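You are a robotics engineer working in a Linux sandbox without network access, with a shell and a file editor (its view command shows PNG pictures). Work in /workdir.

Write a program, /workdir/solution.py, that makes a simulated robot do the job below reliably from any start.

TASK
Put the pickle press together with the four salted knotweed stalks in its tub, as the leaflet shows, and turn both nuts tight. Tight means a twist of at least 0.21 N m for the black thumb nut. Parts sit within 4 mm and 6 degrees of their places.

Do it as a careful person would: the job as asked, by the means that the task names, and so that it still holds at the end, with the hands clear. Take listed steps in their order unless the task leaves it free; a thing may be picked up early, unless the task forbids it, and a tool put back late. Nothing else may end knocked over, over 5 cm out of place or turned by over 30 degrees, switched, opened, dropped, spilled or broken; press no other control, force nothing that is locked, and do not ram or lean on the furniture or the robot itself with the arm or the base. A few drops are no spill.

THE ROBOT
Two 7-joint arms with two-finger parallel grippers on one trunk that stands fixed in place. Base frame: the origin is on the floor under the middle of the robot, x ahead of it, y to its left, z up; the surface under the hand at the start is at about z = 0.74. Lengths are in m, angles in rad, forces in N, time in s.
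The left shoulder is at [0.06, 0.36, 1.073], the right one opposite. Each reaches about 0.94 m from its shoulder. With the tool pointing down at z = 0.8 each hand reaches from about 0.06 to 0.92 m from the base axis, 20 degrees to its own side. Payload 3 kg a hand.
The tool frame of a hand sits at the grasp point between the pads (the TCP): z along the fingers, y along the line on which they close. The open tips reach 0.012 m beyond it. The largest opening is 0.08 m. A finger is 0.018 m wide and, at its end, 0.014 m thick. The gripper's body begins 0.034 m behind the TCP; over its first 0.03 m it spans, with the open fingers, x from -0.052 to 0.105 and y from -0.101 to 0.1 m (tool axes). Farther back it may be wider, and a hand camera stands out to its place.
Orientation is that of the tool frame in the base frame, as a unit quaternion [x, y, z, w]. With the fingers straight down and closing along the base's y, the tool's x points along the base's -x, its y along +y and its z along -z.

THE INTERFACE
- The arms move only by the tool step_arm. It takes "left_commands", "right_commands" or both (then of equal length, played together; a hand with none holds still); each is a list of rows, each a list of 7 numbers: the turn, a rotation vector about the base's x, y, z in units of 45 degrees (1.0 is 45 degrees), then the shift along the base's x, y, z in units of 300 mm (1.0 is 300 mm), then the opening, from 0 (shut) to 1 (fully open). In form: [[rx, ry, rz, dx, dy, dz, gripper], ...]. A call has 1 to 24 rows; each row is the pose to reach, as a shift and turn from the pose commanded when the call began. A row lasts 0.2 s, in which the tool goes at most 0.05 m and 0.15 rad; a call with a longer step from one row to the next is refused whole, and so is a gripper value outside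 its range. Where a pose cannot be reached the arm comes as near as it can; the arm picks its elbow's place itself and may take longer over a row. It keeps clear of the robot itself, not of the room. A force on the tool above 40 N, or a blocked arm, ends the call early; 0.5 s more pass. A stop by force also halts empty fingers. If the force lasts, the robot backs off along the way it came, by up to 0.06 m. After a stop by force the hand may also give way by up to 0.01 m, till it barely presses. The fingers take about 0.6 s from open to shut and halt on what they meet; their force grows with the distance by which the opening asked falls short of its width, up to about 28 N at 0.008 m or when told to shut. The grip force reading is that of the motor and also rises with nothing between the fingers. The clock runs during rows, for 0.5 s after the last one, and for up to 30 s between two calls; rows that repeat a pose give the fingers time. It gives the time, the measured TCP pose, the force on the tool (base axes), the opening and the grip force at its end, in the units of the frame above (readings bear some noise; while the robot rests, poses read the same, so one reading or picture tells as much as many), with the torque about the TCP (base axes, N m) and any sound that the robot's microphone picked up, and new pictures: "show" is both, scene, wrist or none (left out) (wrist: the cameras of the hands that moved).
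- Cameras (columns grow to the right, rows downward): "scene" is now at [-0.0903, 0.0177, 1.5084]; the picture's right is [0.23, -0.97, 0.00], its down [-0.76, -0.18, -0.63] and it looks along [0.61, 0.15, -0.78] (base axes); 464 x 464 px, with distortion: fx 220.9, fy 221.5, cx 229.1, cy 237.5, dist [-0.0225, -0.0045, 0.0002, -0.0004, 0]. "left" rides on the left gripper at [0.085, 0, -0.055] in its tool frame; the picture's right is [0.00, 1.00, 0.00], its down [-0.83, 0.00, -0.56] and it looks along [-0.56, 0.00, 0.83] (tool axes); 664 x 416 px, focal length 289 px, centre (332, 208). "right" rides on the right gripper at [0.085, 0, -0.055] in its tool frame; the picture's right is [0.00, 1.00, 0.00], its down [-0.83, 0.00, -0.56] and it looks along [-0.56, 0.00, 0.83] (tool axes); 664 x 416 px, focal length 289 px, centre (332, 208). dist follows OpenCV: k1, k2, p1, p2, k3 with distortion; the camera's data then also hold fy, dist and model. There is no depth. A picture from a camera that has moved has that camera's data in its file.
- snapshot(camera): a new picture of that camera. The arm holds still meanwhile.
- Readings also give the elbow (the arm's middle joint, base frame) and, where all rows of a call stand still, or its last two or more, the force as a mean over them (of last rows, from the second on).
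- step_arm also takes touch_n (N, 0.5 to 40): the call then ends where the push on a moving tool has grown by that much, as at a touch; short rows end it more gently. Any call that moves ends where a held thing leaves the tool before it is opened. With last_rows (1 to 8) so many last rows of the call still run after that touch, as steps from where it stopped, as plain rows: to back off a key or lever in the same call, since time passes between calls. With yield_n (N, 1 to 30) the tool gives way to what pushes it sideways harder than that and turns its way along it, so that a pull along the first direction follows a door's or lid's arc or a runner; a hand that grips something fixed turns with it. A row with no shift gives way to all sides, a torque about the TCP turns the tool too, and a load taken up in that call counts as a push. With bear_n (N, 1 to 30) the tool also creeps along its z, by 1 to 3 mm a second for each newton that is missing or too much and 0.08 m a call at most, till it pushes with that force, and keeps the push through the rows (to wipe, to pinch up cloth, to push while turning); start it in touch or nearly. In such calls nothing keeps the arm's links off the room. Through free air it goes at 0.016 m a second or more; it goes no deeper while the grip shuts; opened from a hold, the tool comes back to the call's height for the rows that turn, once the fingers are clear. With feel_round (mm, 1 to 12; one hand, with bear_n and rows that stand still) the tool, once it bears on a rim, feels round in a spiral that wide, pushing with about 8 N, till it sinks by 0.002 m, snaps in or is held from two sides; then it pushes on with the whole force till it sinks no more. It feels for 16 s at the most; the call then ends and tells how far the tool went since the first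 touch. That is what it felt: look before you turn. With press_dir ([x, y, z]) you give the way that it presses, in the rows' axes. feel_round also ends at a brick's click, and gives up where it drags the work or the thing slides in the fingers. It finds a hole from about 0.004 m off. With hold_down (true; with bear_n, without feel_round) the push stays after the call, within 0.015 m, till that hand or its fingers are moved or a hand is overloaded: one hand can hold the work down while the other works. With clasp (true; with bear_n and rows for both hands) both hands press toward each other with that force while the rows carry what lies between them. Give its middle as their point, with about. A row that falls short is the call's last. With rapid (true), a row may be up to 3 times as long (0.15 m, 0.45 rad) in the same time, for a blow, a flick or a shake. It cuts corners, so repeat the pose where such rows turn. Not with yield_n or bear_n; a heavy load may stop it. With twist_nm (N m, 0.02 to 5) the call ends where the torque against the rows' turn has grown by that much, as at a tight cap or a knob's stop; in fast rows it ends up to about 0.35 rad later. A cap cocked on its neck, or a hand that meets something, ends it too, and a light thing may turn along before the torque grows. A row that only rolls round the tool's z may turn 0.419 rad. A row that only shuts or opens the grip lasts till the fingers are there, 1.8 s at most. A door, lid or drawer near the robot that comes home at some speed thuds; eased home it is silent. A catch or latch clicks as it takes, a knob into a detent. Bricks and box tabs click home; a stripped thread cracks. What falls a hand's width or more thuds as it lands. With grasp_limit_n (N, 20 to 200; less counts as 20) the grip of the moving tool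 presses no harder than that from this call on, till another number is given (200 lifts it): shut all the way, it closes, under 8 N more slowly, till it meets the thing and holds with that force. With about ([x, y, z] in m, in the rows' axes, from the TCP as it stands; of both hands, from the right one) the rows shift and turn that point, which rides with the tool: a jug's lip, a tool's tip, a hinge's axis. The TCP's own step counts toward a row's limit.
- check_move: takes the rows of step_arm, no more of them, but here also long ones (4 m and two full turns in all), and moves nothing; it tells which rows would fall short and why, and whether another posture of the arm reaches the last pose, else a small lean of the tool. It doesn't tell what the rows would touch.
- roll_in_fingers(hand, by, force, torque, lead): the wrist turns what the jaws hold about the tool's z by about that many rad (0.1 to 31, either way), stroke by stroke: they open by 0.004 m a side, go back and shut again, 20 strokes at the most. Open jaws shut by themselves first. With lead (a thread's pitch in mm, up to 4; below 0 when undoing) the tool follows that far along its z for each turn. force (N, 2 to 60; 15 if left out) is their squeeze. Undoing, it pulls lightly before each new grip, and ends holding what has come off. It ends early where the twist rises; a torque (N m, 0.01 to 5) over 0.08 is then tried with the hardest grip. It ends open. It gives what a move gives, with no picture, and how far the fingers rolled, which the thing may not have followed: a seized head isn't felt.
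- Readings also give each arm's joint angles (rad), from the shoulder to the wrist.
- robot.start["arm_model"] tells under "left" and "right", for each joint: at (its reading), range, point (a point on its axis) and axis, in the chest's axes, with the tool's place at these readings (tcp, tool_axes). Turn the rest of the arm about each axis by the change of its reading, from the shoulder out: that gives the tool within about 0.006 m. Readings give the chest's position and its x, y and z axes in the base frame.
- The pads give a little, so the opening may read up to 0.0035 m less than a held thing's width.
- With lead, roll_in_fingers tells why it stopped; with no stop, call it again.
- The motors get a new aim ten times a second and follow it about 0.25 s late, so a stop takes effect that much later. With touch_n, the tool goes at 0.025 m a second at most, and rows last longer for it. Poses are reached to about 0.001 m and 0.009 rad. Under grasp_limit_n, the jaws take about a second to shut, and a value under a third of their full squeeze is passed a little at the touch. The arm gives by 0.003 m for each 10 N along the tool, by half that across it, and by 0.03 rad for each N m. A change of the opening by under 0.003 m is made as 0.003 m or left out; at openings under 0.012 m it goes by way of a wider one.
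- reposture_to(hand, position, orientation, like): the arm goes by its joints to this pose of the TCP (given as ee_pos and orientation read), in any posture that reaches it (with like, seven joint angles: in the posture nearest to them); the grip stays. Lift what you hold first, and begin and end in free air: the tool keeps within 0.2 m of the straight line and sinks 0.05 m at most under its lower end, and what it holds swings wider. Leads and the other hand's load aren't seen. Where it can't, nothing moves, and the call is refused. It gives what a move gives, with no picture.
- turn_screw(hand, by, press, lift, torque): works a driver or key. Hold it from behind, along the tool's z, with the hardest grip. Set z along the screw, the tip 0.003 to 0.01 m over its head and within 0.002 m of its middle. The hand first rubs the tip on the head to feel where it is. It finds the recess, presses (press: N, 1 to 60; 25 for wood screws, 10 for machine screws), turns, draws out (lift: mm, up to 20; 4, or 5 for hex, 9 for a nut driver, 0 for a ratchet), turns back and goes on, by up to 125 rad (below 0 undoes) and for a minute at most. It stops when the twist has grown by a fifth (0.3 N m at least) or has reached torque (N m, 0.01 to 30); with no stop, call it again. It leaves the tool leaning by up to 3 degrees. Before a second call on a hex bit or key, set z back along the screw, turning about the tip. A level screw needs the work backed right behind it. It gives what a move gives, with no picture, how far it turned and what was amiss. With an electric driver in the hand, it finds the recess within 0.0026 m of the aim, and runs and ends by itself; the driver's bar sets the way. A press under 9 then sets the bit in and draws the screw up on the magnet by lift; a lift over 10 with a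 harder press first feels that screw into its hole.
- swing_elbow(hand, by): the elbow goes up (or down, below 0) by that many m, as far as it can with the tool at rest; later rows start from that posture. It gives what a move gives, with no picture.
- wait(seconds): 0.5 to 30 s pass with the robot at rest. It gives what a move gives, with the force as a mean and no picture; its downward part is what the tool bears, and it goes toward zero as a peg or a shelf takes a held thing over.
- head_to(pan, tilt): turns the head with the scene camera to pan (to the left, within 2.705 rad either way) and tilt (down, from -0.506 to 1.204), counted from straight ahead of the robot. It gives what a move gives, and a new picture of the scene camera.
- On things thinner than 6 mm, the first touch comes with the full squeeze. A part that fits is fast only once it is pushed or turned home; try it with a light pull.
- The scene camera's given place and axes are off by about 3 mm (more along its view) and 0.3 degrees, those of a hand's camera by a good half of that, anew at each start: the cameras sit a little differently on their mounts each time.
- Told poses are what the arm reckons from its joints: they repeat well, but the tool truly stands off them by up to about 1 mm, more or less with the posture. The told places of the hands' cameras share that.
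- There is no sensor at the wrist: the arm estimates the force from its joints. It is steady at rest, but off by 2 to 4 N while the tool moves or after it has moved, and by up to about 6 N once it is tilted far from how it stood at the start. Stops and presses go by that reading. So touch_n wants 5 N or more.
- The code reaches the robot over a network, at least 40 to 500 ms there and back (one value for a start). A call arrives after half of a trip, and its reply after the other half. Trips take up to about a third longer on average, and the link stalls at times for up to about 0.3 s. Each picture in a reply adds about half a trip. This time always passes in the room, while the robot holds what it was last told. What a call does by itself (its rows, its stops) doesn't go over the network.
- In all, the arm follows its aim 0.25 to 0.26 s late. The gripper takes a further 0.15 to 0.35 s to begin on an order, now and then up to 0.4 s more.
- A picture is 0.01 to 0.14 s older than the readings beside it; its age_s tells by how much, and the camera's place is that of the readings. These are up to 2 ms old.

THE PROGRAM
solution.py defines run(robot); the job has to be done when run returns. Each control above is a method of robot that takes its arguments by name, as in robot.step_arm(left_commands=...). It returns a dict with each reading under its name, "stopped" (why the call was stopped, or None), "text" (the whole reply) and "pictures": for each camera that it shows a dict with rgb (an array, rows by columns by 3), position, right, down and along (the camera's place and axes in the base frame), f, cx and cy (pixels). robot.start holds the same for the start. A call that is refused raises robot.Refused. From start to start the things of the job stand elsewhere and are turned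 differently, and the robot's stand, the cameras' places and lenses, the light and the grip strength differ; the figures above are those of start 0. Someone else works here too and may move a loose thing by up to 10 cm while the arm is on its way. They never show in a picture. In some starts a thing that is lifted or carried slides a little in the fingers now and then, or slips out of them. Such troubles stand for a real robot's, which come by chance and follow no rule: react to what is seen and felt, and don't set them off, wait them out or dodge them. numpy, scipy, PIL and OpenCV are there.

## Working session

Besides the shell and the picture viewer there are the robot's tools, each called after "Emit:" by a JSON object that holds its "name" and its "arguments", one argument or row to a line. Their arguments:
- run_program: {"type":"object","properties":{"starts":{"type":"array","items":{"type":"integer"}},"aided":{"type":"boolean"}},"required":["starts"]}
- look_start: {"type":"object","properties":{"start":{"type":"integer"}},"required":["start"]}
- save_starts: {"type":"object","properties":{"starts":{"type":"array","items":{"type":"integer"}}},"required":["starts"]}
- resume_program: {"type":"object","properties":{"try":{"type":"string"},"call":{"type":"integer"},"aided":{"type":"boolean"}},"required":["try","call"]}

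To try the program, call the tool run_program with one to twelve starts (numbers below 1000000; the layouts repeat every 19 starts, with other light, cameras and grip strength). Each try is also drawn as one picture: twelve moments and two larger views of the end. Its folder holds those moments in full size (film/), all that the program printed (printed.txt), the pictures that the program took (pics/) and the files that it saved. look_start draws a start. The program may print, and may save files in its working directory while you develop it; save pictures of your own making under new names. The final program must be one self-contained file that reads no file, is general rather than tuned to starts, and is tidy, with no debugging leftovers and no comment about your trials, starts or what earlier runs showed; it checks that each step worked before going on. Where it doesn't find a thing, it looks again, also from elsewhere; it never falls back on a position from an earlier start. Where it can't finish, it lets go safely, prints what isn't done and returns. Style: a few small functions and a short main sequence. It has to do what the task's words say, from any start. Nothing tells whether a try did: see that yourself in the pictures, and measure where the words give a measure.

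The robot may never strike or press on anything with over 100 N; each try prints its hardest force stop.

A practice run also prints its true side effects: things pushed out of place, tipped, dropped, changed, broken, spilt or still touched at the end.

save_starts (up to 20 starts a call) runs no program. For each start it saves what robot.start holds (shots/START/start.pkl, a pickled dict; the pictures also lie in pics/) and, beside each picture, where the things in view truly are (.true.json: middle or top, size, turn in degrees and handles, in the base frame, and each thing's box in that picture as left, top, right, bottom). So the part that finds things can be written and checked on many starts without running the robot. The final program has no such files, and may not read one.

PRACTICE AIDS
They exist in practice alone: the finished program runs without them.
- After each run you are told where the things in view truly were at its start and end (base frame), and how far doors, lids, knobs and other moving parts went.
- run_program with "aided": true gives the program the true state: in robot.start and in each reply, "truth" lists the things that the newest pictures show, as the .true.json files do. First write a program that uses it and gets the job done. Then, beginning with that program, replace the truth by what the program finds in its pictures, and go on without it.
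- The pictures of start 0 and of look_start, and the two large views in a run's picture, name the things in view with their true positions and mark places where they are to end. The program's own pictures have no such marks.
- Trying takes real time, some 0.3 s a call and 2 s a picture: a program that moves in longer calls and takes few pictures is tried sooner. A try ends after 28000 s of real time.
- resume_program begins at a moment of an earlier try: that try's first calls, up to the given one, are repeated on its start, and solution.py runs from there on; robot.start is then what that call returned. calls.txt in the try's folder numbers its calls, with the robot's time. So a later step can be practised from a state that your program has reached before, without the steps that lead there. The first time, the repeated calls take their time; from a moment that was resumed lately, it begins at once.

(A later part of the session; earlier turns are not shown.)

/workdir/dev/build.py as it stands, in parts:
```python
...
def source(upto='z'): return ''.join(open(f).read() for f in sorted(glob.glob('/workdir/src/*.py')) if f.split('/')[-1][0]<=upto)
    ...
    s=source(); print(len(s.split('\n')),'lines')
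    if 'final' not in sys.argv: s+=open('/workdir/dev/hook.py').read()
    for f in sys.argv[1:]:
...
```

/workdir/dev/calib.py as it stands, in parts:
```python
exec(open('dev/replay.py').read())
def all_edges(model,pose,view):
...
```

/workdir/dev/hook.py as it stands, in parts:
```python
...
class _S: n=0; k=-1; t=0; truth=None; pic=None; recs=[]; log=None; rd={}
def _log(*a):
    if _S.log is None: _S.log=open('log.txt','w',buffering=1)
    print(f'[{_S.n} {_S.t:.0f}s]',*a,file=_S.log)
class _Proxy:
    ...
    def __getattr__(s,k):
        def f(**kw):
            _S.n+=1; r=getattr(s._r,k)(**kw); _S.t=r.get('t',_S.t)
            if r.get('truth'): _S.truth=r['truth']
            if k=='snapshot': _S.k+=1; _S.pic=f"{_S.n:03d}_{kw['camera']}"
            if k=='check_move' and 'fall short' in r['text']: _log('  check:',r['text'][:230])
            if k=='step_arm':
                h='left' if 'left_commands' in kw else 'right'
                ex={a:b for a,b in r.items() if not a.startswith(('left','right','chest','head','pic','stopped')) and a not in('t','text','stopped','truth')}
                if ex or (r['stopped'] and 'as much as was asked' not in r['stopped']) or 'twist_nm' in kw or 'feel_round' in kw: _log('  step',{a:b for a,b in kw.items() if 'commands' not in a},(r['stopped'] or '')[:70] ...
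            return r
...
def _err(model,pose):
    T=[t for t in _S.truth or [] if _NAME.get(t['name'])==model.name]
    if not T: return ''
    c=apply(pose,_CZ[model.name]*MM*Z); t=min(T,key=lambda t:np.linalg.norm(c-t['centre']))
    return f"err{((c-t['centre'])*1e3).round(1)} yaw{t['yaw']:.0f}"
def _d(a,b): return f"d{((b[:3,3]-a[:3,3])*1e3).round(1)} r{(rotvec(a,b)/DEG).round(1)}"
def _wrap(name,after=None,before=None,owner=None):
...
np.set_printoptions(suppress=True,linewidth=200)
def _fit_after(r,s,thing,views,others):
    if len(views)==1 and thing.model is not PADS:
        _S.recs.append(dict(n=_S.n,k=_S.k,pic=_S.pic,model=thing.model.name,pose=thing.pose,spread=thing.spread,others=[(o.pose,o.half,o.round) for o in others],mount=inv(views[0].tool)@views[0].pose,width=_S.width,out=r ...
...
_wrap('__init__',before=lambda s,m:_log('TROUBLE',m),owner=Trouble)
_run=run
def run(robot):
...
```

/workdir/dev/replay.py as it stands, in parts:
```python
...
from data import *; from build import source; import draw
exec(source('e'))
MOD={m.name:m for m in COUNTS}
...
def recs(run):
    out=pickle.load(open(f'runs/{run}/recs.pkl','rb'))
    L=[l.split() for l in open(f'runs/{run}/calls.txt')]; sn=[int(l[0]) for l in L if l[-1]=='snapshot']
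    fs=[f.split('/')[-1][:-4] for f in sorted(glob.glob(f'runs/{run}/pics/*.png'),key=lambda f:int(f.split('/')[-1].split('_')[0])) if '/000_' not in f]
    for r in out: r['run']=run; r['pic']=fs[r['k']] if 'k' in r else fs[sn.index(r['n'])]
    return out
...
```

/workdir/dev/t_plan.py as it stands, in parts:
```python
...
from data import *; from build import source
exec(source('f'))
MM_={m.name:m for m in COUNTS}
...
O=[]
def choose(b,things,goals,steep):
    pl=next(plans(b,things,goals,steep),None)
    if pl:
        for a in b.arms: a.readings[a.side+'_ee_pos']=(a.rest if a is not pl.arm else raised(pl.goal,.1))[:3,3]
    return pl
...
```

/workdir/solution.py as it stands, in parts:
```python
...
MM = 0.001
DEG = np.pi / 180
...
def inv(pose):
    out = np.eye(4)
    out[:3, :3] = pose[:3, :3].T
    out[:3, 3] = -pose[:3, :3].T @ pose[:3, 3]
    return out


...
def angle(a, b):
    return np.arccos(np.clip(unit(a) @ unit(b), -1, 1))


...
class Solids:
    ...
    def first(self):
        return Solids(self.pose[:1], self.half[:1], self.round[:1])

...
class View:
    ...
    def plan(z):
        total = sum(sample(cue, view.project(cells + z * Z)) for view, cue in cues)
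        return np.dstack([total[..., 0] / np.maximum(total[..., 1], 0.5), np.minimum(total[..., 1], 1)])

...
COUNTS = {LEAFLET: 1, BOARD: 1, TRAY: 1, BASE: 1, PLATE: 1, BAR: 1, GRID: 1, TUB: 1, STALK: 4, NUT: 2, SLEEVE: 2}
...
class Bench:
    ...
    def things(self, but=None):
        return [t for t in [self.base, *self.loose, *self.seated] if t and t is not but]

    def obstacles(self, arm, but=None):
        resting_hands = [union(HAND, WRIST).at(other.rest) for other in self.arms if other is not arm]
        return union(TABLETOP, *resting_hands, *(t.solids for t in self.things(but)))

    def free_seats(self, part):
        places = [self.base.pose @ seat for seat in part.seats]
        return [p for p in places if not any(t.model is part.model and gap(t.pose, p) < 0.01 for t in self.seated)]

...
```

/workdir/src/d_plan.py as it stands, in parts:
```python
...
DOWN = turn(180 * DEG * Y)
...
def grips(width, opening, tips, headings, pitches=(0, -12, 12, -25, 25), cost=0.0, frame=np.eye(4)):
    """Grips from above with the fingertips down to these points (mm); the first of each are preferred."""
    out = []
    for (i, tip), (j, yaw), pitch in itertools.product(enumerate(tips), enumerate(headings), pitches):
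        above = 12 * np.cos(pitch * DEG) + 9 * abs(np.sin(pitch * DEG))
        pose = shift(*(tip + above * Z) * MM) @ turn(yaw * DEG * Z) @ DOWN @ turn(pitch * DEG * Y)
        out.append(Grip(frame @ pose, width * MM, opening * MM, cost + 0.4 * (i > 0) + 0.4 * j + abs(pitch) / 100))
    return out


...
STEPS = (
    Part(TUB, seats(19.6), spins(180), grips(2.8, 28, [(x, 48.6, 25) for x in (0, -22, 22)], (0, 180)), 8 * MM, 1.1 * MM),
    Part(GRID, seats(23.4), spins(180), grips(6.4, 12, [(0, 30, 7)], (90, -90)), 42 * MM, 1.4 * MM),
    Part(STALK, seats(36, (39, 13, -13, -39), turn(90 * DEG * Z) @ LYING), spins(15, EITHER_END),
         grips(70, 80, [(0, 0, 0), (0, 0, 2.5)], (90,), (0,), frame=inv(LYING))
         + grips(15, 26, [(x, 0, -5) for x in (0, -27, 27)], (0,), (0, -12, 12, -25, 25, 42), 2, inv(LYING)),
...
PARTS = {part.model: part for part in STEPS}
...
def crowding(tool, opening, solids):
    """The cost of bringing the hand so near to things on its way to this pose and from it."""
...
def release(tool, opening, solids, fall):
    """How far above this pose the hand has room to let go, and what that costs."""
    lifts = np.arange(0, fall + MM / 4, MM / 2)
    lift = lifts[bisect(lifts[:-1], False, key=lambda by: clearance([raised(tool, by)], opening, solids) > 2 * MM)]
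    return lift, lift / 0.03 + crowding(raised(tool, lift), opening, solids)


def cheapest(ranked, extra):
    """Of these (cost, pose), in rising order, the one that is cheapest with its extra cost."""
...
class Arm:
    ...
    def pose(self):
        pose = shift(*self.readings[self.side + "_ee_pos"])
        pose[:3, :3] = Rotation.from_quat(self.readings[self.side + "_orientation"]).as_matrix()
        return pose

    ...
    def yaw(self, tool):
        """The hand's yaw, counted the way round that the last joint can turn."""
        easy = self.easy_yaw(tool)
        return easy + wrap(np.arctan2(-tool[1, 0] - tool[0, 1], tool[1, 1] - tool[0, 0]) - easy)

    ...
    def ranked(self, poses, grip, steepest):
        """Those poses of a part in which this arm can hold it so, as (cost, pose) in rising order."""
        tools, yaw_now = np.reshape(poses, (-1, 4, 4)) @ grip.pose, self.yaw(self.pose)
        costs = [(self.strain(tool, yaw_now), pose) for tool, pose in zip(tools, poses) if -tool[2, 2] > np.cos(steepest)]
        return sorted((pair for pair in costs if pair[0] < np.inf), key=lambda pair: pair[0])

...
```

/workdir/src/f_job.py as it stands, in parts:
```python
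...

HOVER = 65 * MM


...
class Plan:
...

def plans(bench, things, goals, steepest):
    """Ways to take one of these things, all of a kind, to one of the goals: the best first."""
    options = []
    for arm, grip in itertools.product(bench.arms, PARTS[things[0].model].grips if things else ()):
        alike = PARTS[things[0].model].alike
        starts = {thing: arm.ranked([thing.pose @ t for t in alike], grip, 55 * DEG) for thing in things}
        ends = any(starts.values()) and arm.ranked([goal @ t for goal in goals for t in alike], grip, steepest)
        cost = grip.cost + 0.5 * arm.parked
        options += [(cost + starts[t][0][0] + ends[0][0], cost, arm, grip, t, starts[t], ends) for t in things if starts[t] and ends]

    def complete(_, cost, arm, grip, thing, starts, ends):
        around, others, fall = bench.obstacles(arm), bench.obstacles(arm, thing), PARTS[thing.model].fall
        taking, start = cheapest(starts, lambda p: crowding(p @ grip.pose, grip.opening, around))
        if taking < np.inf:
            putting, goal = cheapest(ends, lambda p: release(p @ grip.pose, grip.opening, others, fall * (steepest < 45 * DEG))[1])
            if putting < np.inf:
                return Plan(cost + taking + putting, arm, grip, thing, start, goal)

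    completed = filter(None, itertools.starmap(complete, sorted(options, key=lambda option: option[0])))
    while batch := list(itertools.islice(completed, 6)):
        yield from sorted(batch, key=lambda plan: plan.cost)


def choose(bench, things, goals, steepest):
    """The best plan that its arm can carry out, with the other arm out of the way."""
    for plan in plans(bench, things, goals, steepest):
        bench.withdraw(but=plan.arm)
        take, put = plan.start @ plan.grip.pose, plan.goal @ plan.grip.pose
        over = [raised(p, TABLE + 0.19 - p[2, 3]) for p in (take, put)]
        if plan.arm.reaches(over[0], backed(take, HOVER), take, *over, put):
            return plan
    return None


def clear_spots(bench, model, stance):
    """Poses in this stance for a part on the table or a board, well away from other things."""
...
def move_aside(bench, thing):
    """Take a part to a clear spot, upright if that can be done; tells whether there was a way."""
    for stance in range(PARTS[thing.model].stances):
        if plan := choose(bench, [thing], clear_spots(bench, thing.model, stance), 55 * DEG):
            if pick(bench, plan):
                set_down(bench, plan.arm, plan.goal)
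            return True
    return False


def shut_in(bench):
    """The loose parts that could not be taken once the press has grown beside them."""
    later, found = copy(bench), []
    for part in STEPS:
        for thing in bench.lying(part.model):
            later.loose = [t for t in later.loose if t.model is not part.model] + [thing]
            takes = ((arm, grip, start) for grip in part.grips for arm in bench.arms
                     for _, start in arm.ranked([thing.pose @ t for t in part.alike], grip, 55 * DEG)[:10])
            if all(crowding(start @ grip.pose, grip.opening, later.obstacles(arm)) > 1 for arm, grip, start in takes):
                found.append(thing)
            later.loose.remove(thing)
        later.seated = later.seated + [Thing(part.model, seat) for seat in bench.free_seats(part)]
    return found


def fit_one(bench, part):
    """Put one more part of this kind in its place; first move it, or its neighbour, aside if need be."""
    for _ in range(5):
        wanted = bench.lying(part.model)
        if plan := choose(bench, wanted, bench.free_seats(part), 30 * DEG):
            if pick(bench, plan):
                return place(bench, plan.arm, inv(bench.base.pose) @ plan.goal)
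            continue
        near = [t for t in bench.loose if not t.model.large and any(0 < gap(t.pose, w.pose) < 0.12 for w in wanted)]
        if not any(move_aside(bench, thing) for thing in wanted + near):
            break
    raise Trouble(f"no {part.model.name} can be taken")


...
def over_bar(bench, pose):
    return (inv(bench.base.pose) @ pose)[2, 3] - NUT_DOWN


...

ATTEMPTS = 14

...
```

```bash
cd /workdir && python3 - <<'E'
p='src/d_plan.py'; s=open(p).read()
s=s.replace("abs(pitch) / 100))","abs(pitch) / 40))")
open(p,'w').write(s)
p='src/f_job.py'; s=open(p).read()
a=s.index("def plans("); b=s.index("def choose(")
s=s[:a]+'''def plans(bench, part, things, spots=None):
    """Ways to take one of these things to a free seat, or else to one of the spots: the best first."""
    goals, steepest, fall = (bench.free_seats(part), 30 * DEG, part.fall) if spots is None else (spots, STEEPEST, 0)
    options = []
    for arm, grip in itertools.product(bench.arms, part.grips):
        starts = {thing: arm.ranked([thing.pose @ t for t in part.alike], grip, STEEPEST) for thing in things}
        ends = any(starts.values()) and arm.ranked([goal @ t for goal in goals for t in part.alike], grip, steepest)
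        cost = grip.cost + 0.5 * arm.parked
        options += [(cost + starts[t][0][0] + ends[0][0], cost, arm, grip, t, starts[t], ends)
                    for t in things if starts[t] and ends]

    def complete(_, cost, arm, grip, thing, starts, ends):
        around, others = bench.obstacles(arm), bench.obstacles(arm, thing)
        taking, start = cheapest(starts, lambda p: crowding(p @ grip.pose, grip.opening, around))
        if taking < np.inf:
            putting, goal = cheapest(ends, lambda p: release(p @ grip.pose, grip.opening, others, fall)[1])
            if putting < np.inf:
                return Plan(cost + taking + putting, arm, grip, thing, start, goal)

    completed = filter(None, itertools.starmap(complete, sorted(options, key=lambda option: option[0])))
    while batch := list(itertools.islice(completed, 6)):
        yield from sorted(batch, key=lambda plan: plan.cost)


'''+s[b:]
s=s.replace("def choose(bench, things, goals, steepest):","def choose(bench, part, things, spots=None):").replace("for plan in plans(bench, things, goals, steepest):","for plan in plans(bench, part, things, spots):")
s=s.replace("HOVER = 65 * MM\n","HOVER, STEEPEST = 65 * MM, 55 * DEG\n")
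s=s.replace('''    for stance in range(PARTS[thing.model].stances):
        if plan := choose(bench, [thing], clear_spots(bench, thing.model, stance), 55 * DEG):''','''    part = PARTS[thing.model]
    for stance in range(part.stances):
        if plan := choose(bench, part, [thing], clear_spots(bench, thing.model, stance)):''')
s=s.replace("choose(bench, wanted, bench.free_seats(part), 30 * DEG)","choose(bench, part, wanted)")
s=s.replace("grip, 55 * DEG)[:10])","grip, 35 * DEG)[:10])").replace("later.obstacles(arm)) > 1 for","later.obstacles(arm)) > 2 for")
open(p,'w').write(s)
p='dev/t_plan.py'; s=open(p).read()
s=s.replace("def choose(b,things,goals,steep):\n    pl=next(plans(b,things,goals,steep),None)","def choose(b,*a):\n    pl=next(plans(b,*a),None)")
open(p,'w').write(s)
for p in ('dev/replay.py',):
    s=open(p).read().replace("source('e')","source('f')"); open(p,'w').write(s)
p='dev/hook.py'; s=open(p).read()
a=s.index("def _fit_after"); b=s.index("_run=run")
s=s[:a]+'''def _refit_after(r,s,model,pose,spreads,view,others):
    _S.recs.append(dict(n=_S.n,k=_S.k,pic=_S.pic,model=model.name,pose=pose,spreads=spreads,others=[(o.pose,o.half,o.round) for o in others],mount=inv(view.tool)@view.pose,width=_S.width,out=r.pose,match=r.match,truth=_S.truth))
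    _log(f" refit {model.name if model in COUNTS else 'press'}{'' if others else ' held'} m"+'/'.join(f'{m:.2f}' for m in _S.ms),_d(pose,r.pose),_err(model,r.pose))
_S.ms=[]
_wrap('best_fit',lambda r,s,*a:_S.ms.append(r.match))
_wrap('refit',_refit_after,lambda *a:_S.ms.clear())
_wrap('look',before=lambda arm:setattr(_S,'width',arm.width),owner=Arm)
_wrap('pick',lambda r,s,b,p:_log(' picked',r,p.arm.width),lambda b,p:_log(f"PICK {p.thing.model.name} {p.arm.side} at {p.start[:3,3].round(3)} g{[i for q in STEPS for i,g in enumerate(q.grips) if g is p.grip]} cost {p.cost:.1f} lean {angle((p.start@p.grip.pose)[:3,2],-Z)/DEG:.0f},{angle((p.goal@p.grip.pose)[:3,2],-Z)/DEG:.0f}"))
_wrap('insert',lambda r,s,b,arm,seat:_log(' insert',r,_d(b.base.pose@seat,arm.pose@arm.held.pose)))
_wrap('find_way_in',lambda r,s,arm,tool:_log(' wayin',r,'calls',_S.n-s[0],'from',s[1],'to',_d(tool,arm.pose)),lambda arm,tool:(_S.n,_d(tool,arm.pose)))
_wrap('identify',lambda r,s,b,p:_log('identify',r,' '.join(f'{t.model.name[:3]}{t.match:.2f}' for t in b.loose),'seated',len(b.seated),'|',' '.join(t.model.name+_err(t.model,t.pose) for t in b.things() if t.model.name in _CZ and _err(t.model,t.pose) and np.abs(eval(','.join(_err(t.model,t.pose).split(']')[0][4:].split()))).max()>3)))
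_wrap('set_down',before=lambda b,arm,goal,*a:_log('SET DOWN',goal[:3,3].round(3)))
_wrap('tighten',before=lambda b,n:_log('TIGHTEN'))
_wrap('check_nut',lambda r,s,b,arm,nut:_log(f' nut height {r*1e3:.2f} count {over_bar(b,nut.pose)*1e3:.2f}'))
_wrap('roll',lambda r,s,arm,by,*a,**k:_log(f' rolled {(arm.yaw(arm.pose)-s)/DEG:.0f} of {by/DEG:.0f}') if k and by else None,lambda arm,*a,**k:arm.yaw(arm.pose),owner=Arm)
_wrap('__init__',before=lambda s,m:_log('TROUBLE',m),owner=Trouble)
'''+s[b:]
s=s.replace("""_log('  step',{a:b for a,b in kw.items() if 'commands' not in a},(r['stopped'] or '')[:70],ex or '','T'""","""_log('  step',{a:b for a,b in kw.items() if 'commands' not in a},(r['stopped'] or '')[:90],'T'""").replace("if ex or (r['stopped'] and 'as much as was asked' not in r['stopped']) or 'twist_nm' in kw or 'feel_round' in kw:","if r['stopped'] or 'twist_nm' in kw or any('allow' not in e for e in ex):").replace("'T',r[h+'_wrist_torque'][2]","{a:b for a,b in ex.items() if 'allow' not in a and 'stopped' not in a} or '','T',r[h+'_wrist_torque'][2]")
open(p,'w').write(s)
E
cat > dev/lg.sh <<'E'
#!/bin/bash
# lg.sh rundir [pattern] [width]
grep -E "${2:-.}" $1/log.txt | cut -c1-${3:-170}
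E
python3 dev/t_plan.py 5 10 1 && sed -i 's/^ATTEMPTS = 14/ATTEMPTS = 14/' src/f_job.py && python3 dev/build.py && sed -i 's/^ATTEMPTS = 14/ATTEMPTS = 6/' solution.py; python3 -m pyflakes solution.py 2>&1 | head
```

```text
5 8s tubLg0:0.3 griLg0:2.0(6,1) staLg0:2.4 staLg0:2.4 staLg0:2.4 staLg0:2.5 plaRg0:0.9 sleRg0:0.9 sleRg0:1.0 barRg0:0.5 nutRg0:0.1 nutRg0:0.2
10 12s SHUT-stalk VIA-staRg2:3.7 tubLg0:0.8(6,0) griLg0:2.1(6,0) staLg0:2.4 staLg0:2.5 staRg0:2.9 staRg0:2.4 plaRg0:0.3 sleRg0:0.9 VIA-sleRg7:0.8 VIA-sleRg5:8.5(42,48) sleRg1:1.3(12,12) barRg0:0.3 nutRg0:0.1 nutRg2:0.9(12,12)
1 8s tubLg0:0.2 griLg2:2.7(13,12) staLg0:2.3 staLg0:2.3 staLg0:2.3 staLg0:2.3 plaLg0:0.2 sleLg1:1.3(12,12) sleRg0:1.4 barRg10:0.9 nutRg0:0.1 nutLg0:0.8
1461 lines
python3.13: No module named pyflakes
```

```bash
cd /workdir && wc -l src/*.py solution.py && cat src/a_geom.py src/b_models.py
```

```text
   170 src/a_geom.py
   205 src/b_models.py
   310 src/c_vision.py
   250 src/d_plan.py
   154 src/e_job.py
   371 src/f_job.py
  1521 solution.py
  2981 total
"""Assemble the pickle press as its leaflet shows and tighten both thumb nuts.

Every part has a small 3-D model. The hand cameras find the parts by colour and
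locate them by fitting the models' edges; grasps are chosen against the same models.
"""
import itertools
from bisect import bisect
from contextlib import suppress
from copy import copy
from dataclasses import dataclass, replace
from functools import lru_cache

import cv2
import numpy as np
from scipy.optimize import linprog
from scipy.spatial.transform import Rotation

MM = 0.001
DEG = np.pi / 180
X, Y, Z = np.eye(3)
TABLE = 0.74


# ---------------------------------------------------------------- geometry

def shift(x=0.0, y=0.0, z=0.0):
    pose = np.eye(4)
    pose[:3, 3] = x, y, z
    return pose


def turn(vector):
    pose = np.eye(4)
    pose[:3, :3] = cv2.Rodrigues(np.asarray(vector, float))[0]
    return pose


def inv(pose):
    out = np.eye(4)
    out[:3, :3] = pose[:3, :3].T
    out[:3, 3] = -pose[:3, :3].T @ pose[:3, 3]
    return out


def apply(pose, points):
    return points @ pose[:3, :3].T + pose[:3, 3]


def unit(v):
    return v / np.maximum(np.linalg.norm(v, axis=-1, keepdims=True), 1e-12)


def angle(a, b):
    return np.arccos(np.clip(unit(a) @ unit(b), -1, 1))


def wrap(a, period=2 * np.pi):
    return (a + period / 2) % period - period / 2


def rotvec(a, b):
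    """The turn, about the base's axes, that takes pose a to pose b."""
    return Rotation.from_matrix(b[:3, :3] @ a[:3, :3].T).as_rotvec()


def moved(pose, by=(0, 0, 0), turned=(0, 0, 0)):
    """The pose turned about its own origin and shifted, both in the base's axes."""
    out = turn(turned) @ pose
    out[:3, 3] = pose[:3, 3] + by
    return out


def raised(pose, by):
    return moved(pose, by * Z)


def backed(tool, by):
    return tool @ shift(z=-by)


def heading(pose):
    return np.arctan2(pose[1, 0], pose[0, 0])


def gap(a, b):
    return np.linalg.norm(a[:3, 3] - b[:3, 3])


def both(half):
    return -half, half


def ramp(value, zero, one):
    return np.clip((value - zero) / (one - zero), 0, 1)


@dataclass
class Solids:
    """Boxes and cylinders (along z), each given by its middle's pose and its half sizes."""
    pose: np.ndarray
    half: np.ndarray
    round: np.ndarray

    def at(self, pose):
        return Solids(pose @ self.pose, self.half, self.round)

    def first(self):
        return Solids(self.pose[:1], self.half[:1], self.round[:1])

    def local(self, points):
        return (points - self.pose[:, None, :3, 3]) @ self.pose[:, :3, :3]

    def outside(self, points):
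        """Signed distances, solids by points."""
        q = np.abs(self.local(points))
        q[self.round, :, 0] = np.hypot(q[self.round, :, 0], q[self.round, :, 1])
        q[self.round, :, 1] = -1
        q -= self.half[:, None]
        deepest = np.maximum(np.maximum(q[..., 0], q[..., 1]), q[..., 2])
        q = np.maximum(q, 0)
        return np.sqrt(np.einsum("snk,snk->sn", q, q)) + np.minimum(deepest, 0)

    def distance(self, points):
        return self.outside(points).min(0, initial=1)

    def near(self, points, reach):
        """Those of the solids that come within this reach of any of the points."""
        keep = self.outside(points).min(1) < reach
        return Solids(self.pose[keep], self.half[keep], self.round[keep])

    def entry(self, starts, ends):
        """How far along each ray it first enters a solid: below 1 if before its end."""
        origin = self.local(np.atleast_2d(starts))
        ray = self.local(ends) - origin + 1e-12
        half = self.half[:, None] - 0.25 * MM
        a, b = (-half - origin) / ray, (half - origin) / ray
        enter, leave = np.minimum(a, b).max(2), np.maximum(a, b).min(2)
        square = (ray[..., :2] ** 2).sum(2)
        mid = -(ray[..., :2] * origin[..., :2]).sum(2) / square
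        spread = mid ** 2 - ((origin[..., :2] ** 2).sum(2) - half[..., 0] ** 2) / square
        root = np.where(self.round[:, None], np.sqrt(np.maximum(spread, 0)), np.inf)
        enter, leave = np.maximum(enter, mid - root), np.minimum(leave, mid + root)
        return np.where((enter < leave) & (leave > 0), enter, 1).min(0, initial=1)

    def skin(self, step):
        """Points all over the surfaces, about a step apart."""
        out = []
        for pose, half, is_round in zip(self.pose, self.half, self.round):
            axes = [np.linspace(-1, 1, int(np.ceil(2 * h / step)) + 1) for h in half]
            q = np.stack(np.meshgrid(*axes), -1).reshape(-1, 3)
            q = q[np.abs(q).max(1) == 1]
            if is_round:
                q[:, :2] = unit(q[:, :2]) * np.abs(q[:, :2]).max(1, keepdims=True)
            out.append(apply(pose, q * half))
        return np.vstack(out)


def union(*solids):
    return Solids(*(np.concatenate([getattr(s, key) for s in solids]) for key in ("pose", "half", "round")))


def box(xs, ys, zs):
    """A box between these bounds, in mm."""
    bounds = np.array([xs, ys, zs]) * MM
    return Solids(shift(*bounds.mean(1))[None], np.ptp(bounds, axis=1)[None] / 2, np.array([False]))


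def cylinder(radius, zs, x=0.0, y=0.0):
    """An upright cylinder, in mm."""
    return replace(box((x - radius, x + radius), (y - radius, y + radius), zs), round=np.array([True]))


# ---------------------------------------------------------------- models (sizes in mm)

def line(a, b, count):
    """Samples along an edge: a point and the edge's direction in each row."""
    a, b = np.array(a) * MM, np.array(b) * MM
    share = 0.04 + 0.92 * (np.arange(count)[:, None] + 0.5) / count
    return np.hstack([a + share * (b - a), np.tile(unit(b - a), (count, 1))])


def rectangle(xs, ys, z, counts=(14, 14)):
    return np.vstack([line((xs[0], y, z), (xs[1], y, z), counts[0]) for y in ys]
                     + [line((x, ys[0], z), (x, ys[1], z), counts[1]) for x in xs])


def ring(radius, z, x=0.0, count=16, lobe=0.0):
    def at(a):
        r = radius + lobe * np.cos(6 * a)
        return np.stack([x + r * np.cos(a), r * np.sin(a), np.full(count, z)], 1) * MM
    a = np.arange(count) * 2 * np.pi / count
    return np.hstack([at(a), unit(at(a + 1e-3) - at(a - 1e-3))])


def carried(pose, edges):
    return np.hstack([apply(pose, edges[:, :3]), edges[:, 3:] @ pose[:3, :3].T])


def pattern(inside, outside):
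    """Points (mm) that should and should not have a thing's colour, with their weights."""
    return np.vstack([np.c_[np.array(points) * MM, np.full(len(points), sign / len(points))]
                      for points, sign in ((inside, 1), (outside, -1))])


def border(hx, hy, z, x=0.0):
    nx, ny = (int(np.clip(h / 7, 2, 7)) for h in (hx, hy))
    return rectangle((x - hx, x + hx), both(hy), z, (nx, ny))[:, :3] / MM


def patch(hx, hy, z, edge=4.0):
    return pattern(border(hx - edge, hy - edge, z), border(hx + edge, hy + edge, z))


def circles(radii, levels):
    return np.vstack([ring(r, z, count=8)[:, :3] / MM for r in radii for z in levels])


def wood(red, yellow, light):
    return ramp(red, 0.03, 0.09)


def pine(red, yellow, light):
    return ramp(yellow, 0.07, 0.15) * ramp(red, 0.09, 0.05)


def green(red, yellow, light):
    return ramp(red, -0.12, -0.22) * ramp(red + 0.55 * yellow, 0.06, 0.02)


def bamboo(red, yellow, light):
    return ramp(red, -0.01, -0.06) * ramp(yellow, 0.2, 0.3) * ramp(red + 0.55 * yellow, 0.02, 0.06)


def glass(red, yellow, light):
    return np.clip(-red / 0.05, -0.5, 1.5) * ramp(yellow, 0.3, 0.2) * ramp(light, -1.4, -1.0)


def white(red, yellow, light):
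    return np.clip(light, -1, 0.7) / 0.5 - 3 * np.abs(yellow)


def black(red, yellow, light):
    return np.clip(-light, -0.7, 1.2) - 2 * np.clip(yellow, 0, 0.6)


@dataclass(eq=False)
class Model:
    name: str
    solids: Solids
    edges: np.ndarray
    cue: object = None                 # how well a colour suits it
    stances: tuple = ()                # (pose on a level top, colour pattern, yaws to try)
    tubes: tuple = ()                  # (x, radius, bottom, top) of cylinders whose outlines show
    clear: bool = False                # can be seen through
    size: float = 0.05                 # the half size that its distance is judged by

    @property
    def large(self):
        return self.size > 0.07


def yaws(span, step):
    return np.arange(0, span, step) * DEG


LYING = turn(90 * DEG * Y)
LEAN = shift(0, -3 * MM, 4 * MM) @ turn(57.2 * DEG * X)
ROD_X, ROD_TOP, BASE_TOP = 83, 115, 19
SIDES = tuple(itertools.product((-1, 1), repeat=2))

BASE = Model(
    "base",
    union(box(both(106.9), both(64.7), (0, BASE_TOP)),
          *(box((s * 61.3, s * 66.1), both(56.2), (BASE_TOP, 27)) for s in (-1, 1)),
          *(box((s * 30, s * 61.3), (t * 51.2, t * 56.2), (BASE_TOP, 27)) for s, t in SIDES),
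          *(cylinder(3.9, (BASE_TOP, ROD_TOP), s * ROD_X) for s in (-1, 1))),
    np.vstack([rectangle(both(x), both(64.6), z, (22, 16)) for x, z in ((106.7, 0), (107, 18.8))]
              + [line((s * x, -50, 27.1), (s * x, 50, 27.1), 8) for s in (-1, 1) for x in (61.1, 66)]
              + [line((s * 32, t * y, 27.1), (s * 60, t * y, 27.1), 3) for s, t in SIDES for y in (51.2, 56.2)]
              + [ring(3.8, 114.8, s * ROD_X, 8) for s in (-1, 1)]),
    wood, ((shift(), patch(107, 65, 14, 5), yaws(180, 4)),),
    tubes=tuple((s * ROD_X, 3.8, 25, 113) for s in (-1, 1)), size=0.08)

TUB = Model(
    "tub",
    union(box(both(60), both(50), (0, 3.8)),
          *(box((s * 57.2, s * 60), both(50), (0, 45)) for s in (-1, 1)),
          *(box(both(60), (s * 47.2, s * 50), (0, 45)) for s in (-1, 1))),
    np.vstack([rectangle(both(59.1), both(48.8), 45.1, (18, 18)), rectangle(both(57.7), both(48.1), 0)]),
    glass, ((shift(), patch(62, 52, 22, 8), yaws(180, 5)),), clear=True)

GRID = Model(
    "grid",
    union(box(both(55.4), both(44.1), (0, 4.1)), box(both(3.3), both(42.2), (0, 19)),
          *(box((s * a, s * b), both(44.1), (0, 11.9)) for s in (-1, 1) for a, b in ((22.7, 29.2), (48.8, 55.4))),
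          *(box(both(55.4), (s * 40.9, s * 44.1), (0, 11.9)) for s in (-1, 1))),
    np.vstack([rectangle(both(55.3), both(44), 11.9), rectangle(both(3.3), both(42.2), 19, (1, 10))]
              + [line((s * x, -38, 11.9), (s * x, 38, 11.9), 8) for s in (-1, 1) for x in (22.7, 29.2, 48.8)]
              + [line((s * a, t * 40.9, 11.9), (s * (a + 17), t * 40.9, 11.9), 3) for s, t in SIDES for a in (4, 30)]
              + [rectangle((x - 1.9, x + 1.9), both(30), 4.1, (1, 5)) for x in (-39, -13, 13, 39)]),
    white, ((shift(), pattern([(x, y, 12) for x in (-52, -26, 0, 26, 52) for y in (-36, -18, 0, 18, 36)]
                              + [(x, y, 12) for x in (-39, -13, 13, 39) for y in both(42)],
                              [(x, y, 4) for x in (-39, -13, 13, 39) for y in (-26, -13, 0, 13, 26)]
                              + list(border(60, 49, 4))), yaws(180, 4)),))

PLATE = Model(
    "plate",
    union(box(both(55.5), both(45), (0, 7.6)), box(both(29.6), both(12), (0, 35))),
    np.vstack([rectangle(both(55.4), both(45), z) for z in (0, 7.4)] + [rectangle(both(29.4), both(11.9), 34.8, (10, 4))]),
    wood, ((shift(), patch(55.5, 45, 6), yaws(180, 5)),))

BAR = Model(
    "bar", box(both(99.8), both(15.8), (0, 15.8)),
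    np.vstack([rectangle(both(99.7), both(15.8), z, (26, 6)) for z in (0, 15.7)]
              + [ring(4.6, 15.7, s * ROD_X) for s in (-1, 1)]),
    wood, ((shift(), patch(100, 16, 10, 5), yaws(180, 3)),))

SLEEVE = Model(
    "sleeve", cylinder(10.4, both(30.2)),
    np.vstack([ring(r, s * z) for r, z in ((10.4, 30.2), (4.4, 30.8)) for s in (-1, 1)]),
    bamboo, ((shift(z=30.7 * MM), pattern(circles([5], (12, 30, 48)), circles([17], (12, 30, 48))), (0,)),
             (shift(z=10.4 * MM) @ LYING, patch(30.5, 10.4, 10, 4.5), yaws(180, 10))),
    tubes=((0, 10.5, -29, 29),), size=0.02)

STALK = Model(
    "stalk", cylinder(8.4, both(36.7)),
    np.vstack([ring(r, z) for r in (8.4, 3.7) for z in both(36.6)]),
    green, ((shift(z=8.4 * MM) @ LYING, patch(37, 9, 8.4), yaws(180, 7.5)),),
    tubes=((0, 8.4, -35, 35),), size=0.025)

NUT_MARKS = pattern(circles([12], [15]), circles((5, 7, 22), [15]))
KEELED = shift(-7 * MM, 0, 7.2 * MM) @ turn(51 * DEG * Y)
NUT = Model(
    "nut", union(cylinder(15, (7.9, 16.8)), cylinder(9.3, (0, 7.9))),
    np.vstack([ring(15.9, z, 0, 36, 0.9) for z in (8, 16)] + [ring(r, z) for r, z in ((4, 17.2), (8.3, 17.2), (9.3, 0))]),
    black, ((shift(), NUT_MARKS, (0,)),
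            (shift(z=17 * MM) @ turn(180 * DEG * X), NUT_MARKS, (0,)),
            (KEELED, pattern(apply(KEELED, ring(12, 16)[:, :3]) / MM, apply(KEELED, ring(6, 17)[:, :3]) / MM),
             yaws(360, 20))), size=0.015)

BOARD = Model(
    "pickling board",
    union(box(both(150), both(125), (0, 9)),
          *(box((x - 3, x + 3), (y - 6, y + 6), (9, 17)) for x in (53, 97) for y in range(-1, 112, 28))),
    np.vstack([rectangle(both(150), both(125), z, (24, 24)) for z in (0, 8)]),
    pine, ((shift(), patch(150, 125, 8, 6), yaws(180, 3) - np.pi),), size=0.1)

TRAY = Model(
    "fittings board",
    union(box(both(64.6), both(124.6), (0, 9)), *(cylinder(4, (9, 26), -30, y) for y in (35, 90))),
    np.vstack([rectangle(both(64.5), both(124.5), z, (14, 24)) for z in (0, 8.5)]),
    pine, ((shift(), patch(65, 125, 8, 6), yaws(180, 3) - np.pi),), size=0.1)

LEAFLET = Model(
    "leaflet",
    union(box(both(210), (-2, 310), (-4, 0)).at(LEAN), box(both(210), (60, 195), (0, 90))),
    carried(LEAN, np.vstack([rectangle(both(210), (0, 305), 0, (20, 20)), rectangle((43, 156.6), (10.7, 79.4), 0)])),
    wood, ((shift(), pattern(*(apply(LEAN, np.array([(x, y, 0) for x, y in points]) * MM) / MM for points in (
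        [(x, y) for x in (55, 100, 145) for y in (20, 70)] + [(-135, 45), (-70, 20)]
        + [(x + dx, 115) for x in (-152, -50, 50, 152) for dx in (-28, 28)],
        [(x, y) for x in (-180, -25, 30, 170) for y in (20, 70)] + [(x, 115) for x in (-101, 0, 101)]))),
        yaws(84, 3) - 132 * DEG),), size=0.1)

PADS = Model(
    "pads", box(both(1), both(1), both(1)),
    np.vstack([line((a[0], s * a[1], a[2]), (b[0], s * b[1], b[2]), 8) for s in (-1, 1) for a, b in (
        ((8.8, 40.4, 9.4), (8.8, 49, 9.4)), ((8.8, 49.3, 9.3), (8.8, 49.3, -5.4)),
        ((8, 48.1, -5.8), (-8.5, 48.4, -5.6)), ((-8.8, 47.9, -5.6), (-8.8, 40.9, -5.6)))]), size=0.2)


def fingers(opening):
    """Both fingers in the tool's frame."""
    a = opening / 2 / MM
    return union(*(box(both(hx), (s * (a + inner), s * (a + outer)), zs) for s in (-1, 1) for hx, inner, outer, zs in (
        (9, 0, 14.3, (-6, 12)), (9.5, 5, 18.5, (-12, -6)), (10, 9, 22.5, (-18, -12)), (10.5, 10, 27, (-36, -18)))))
```

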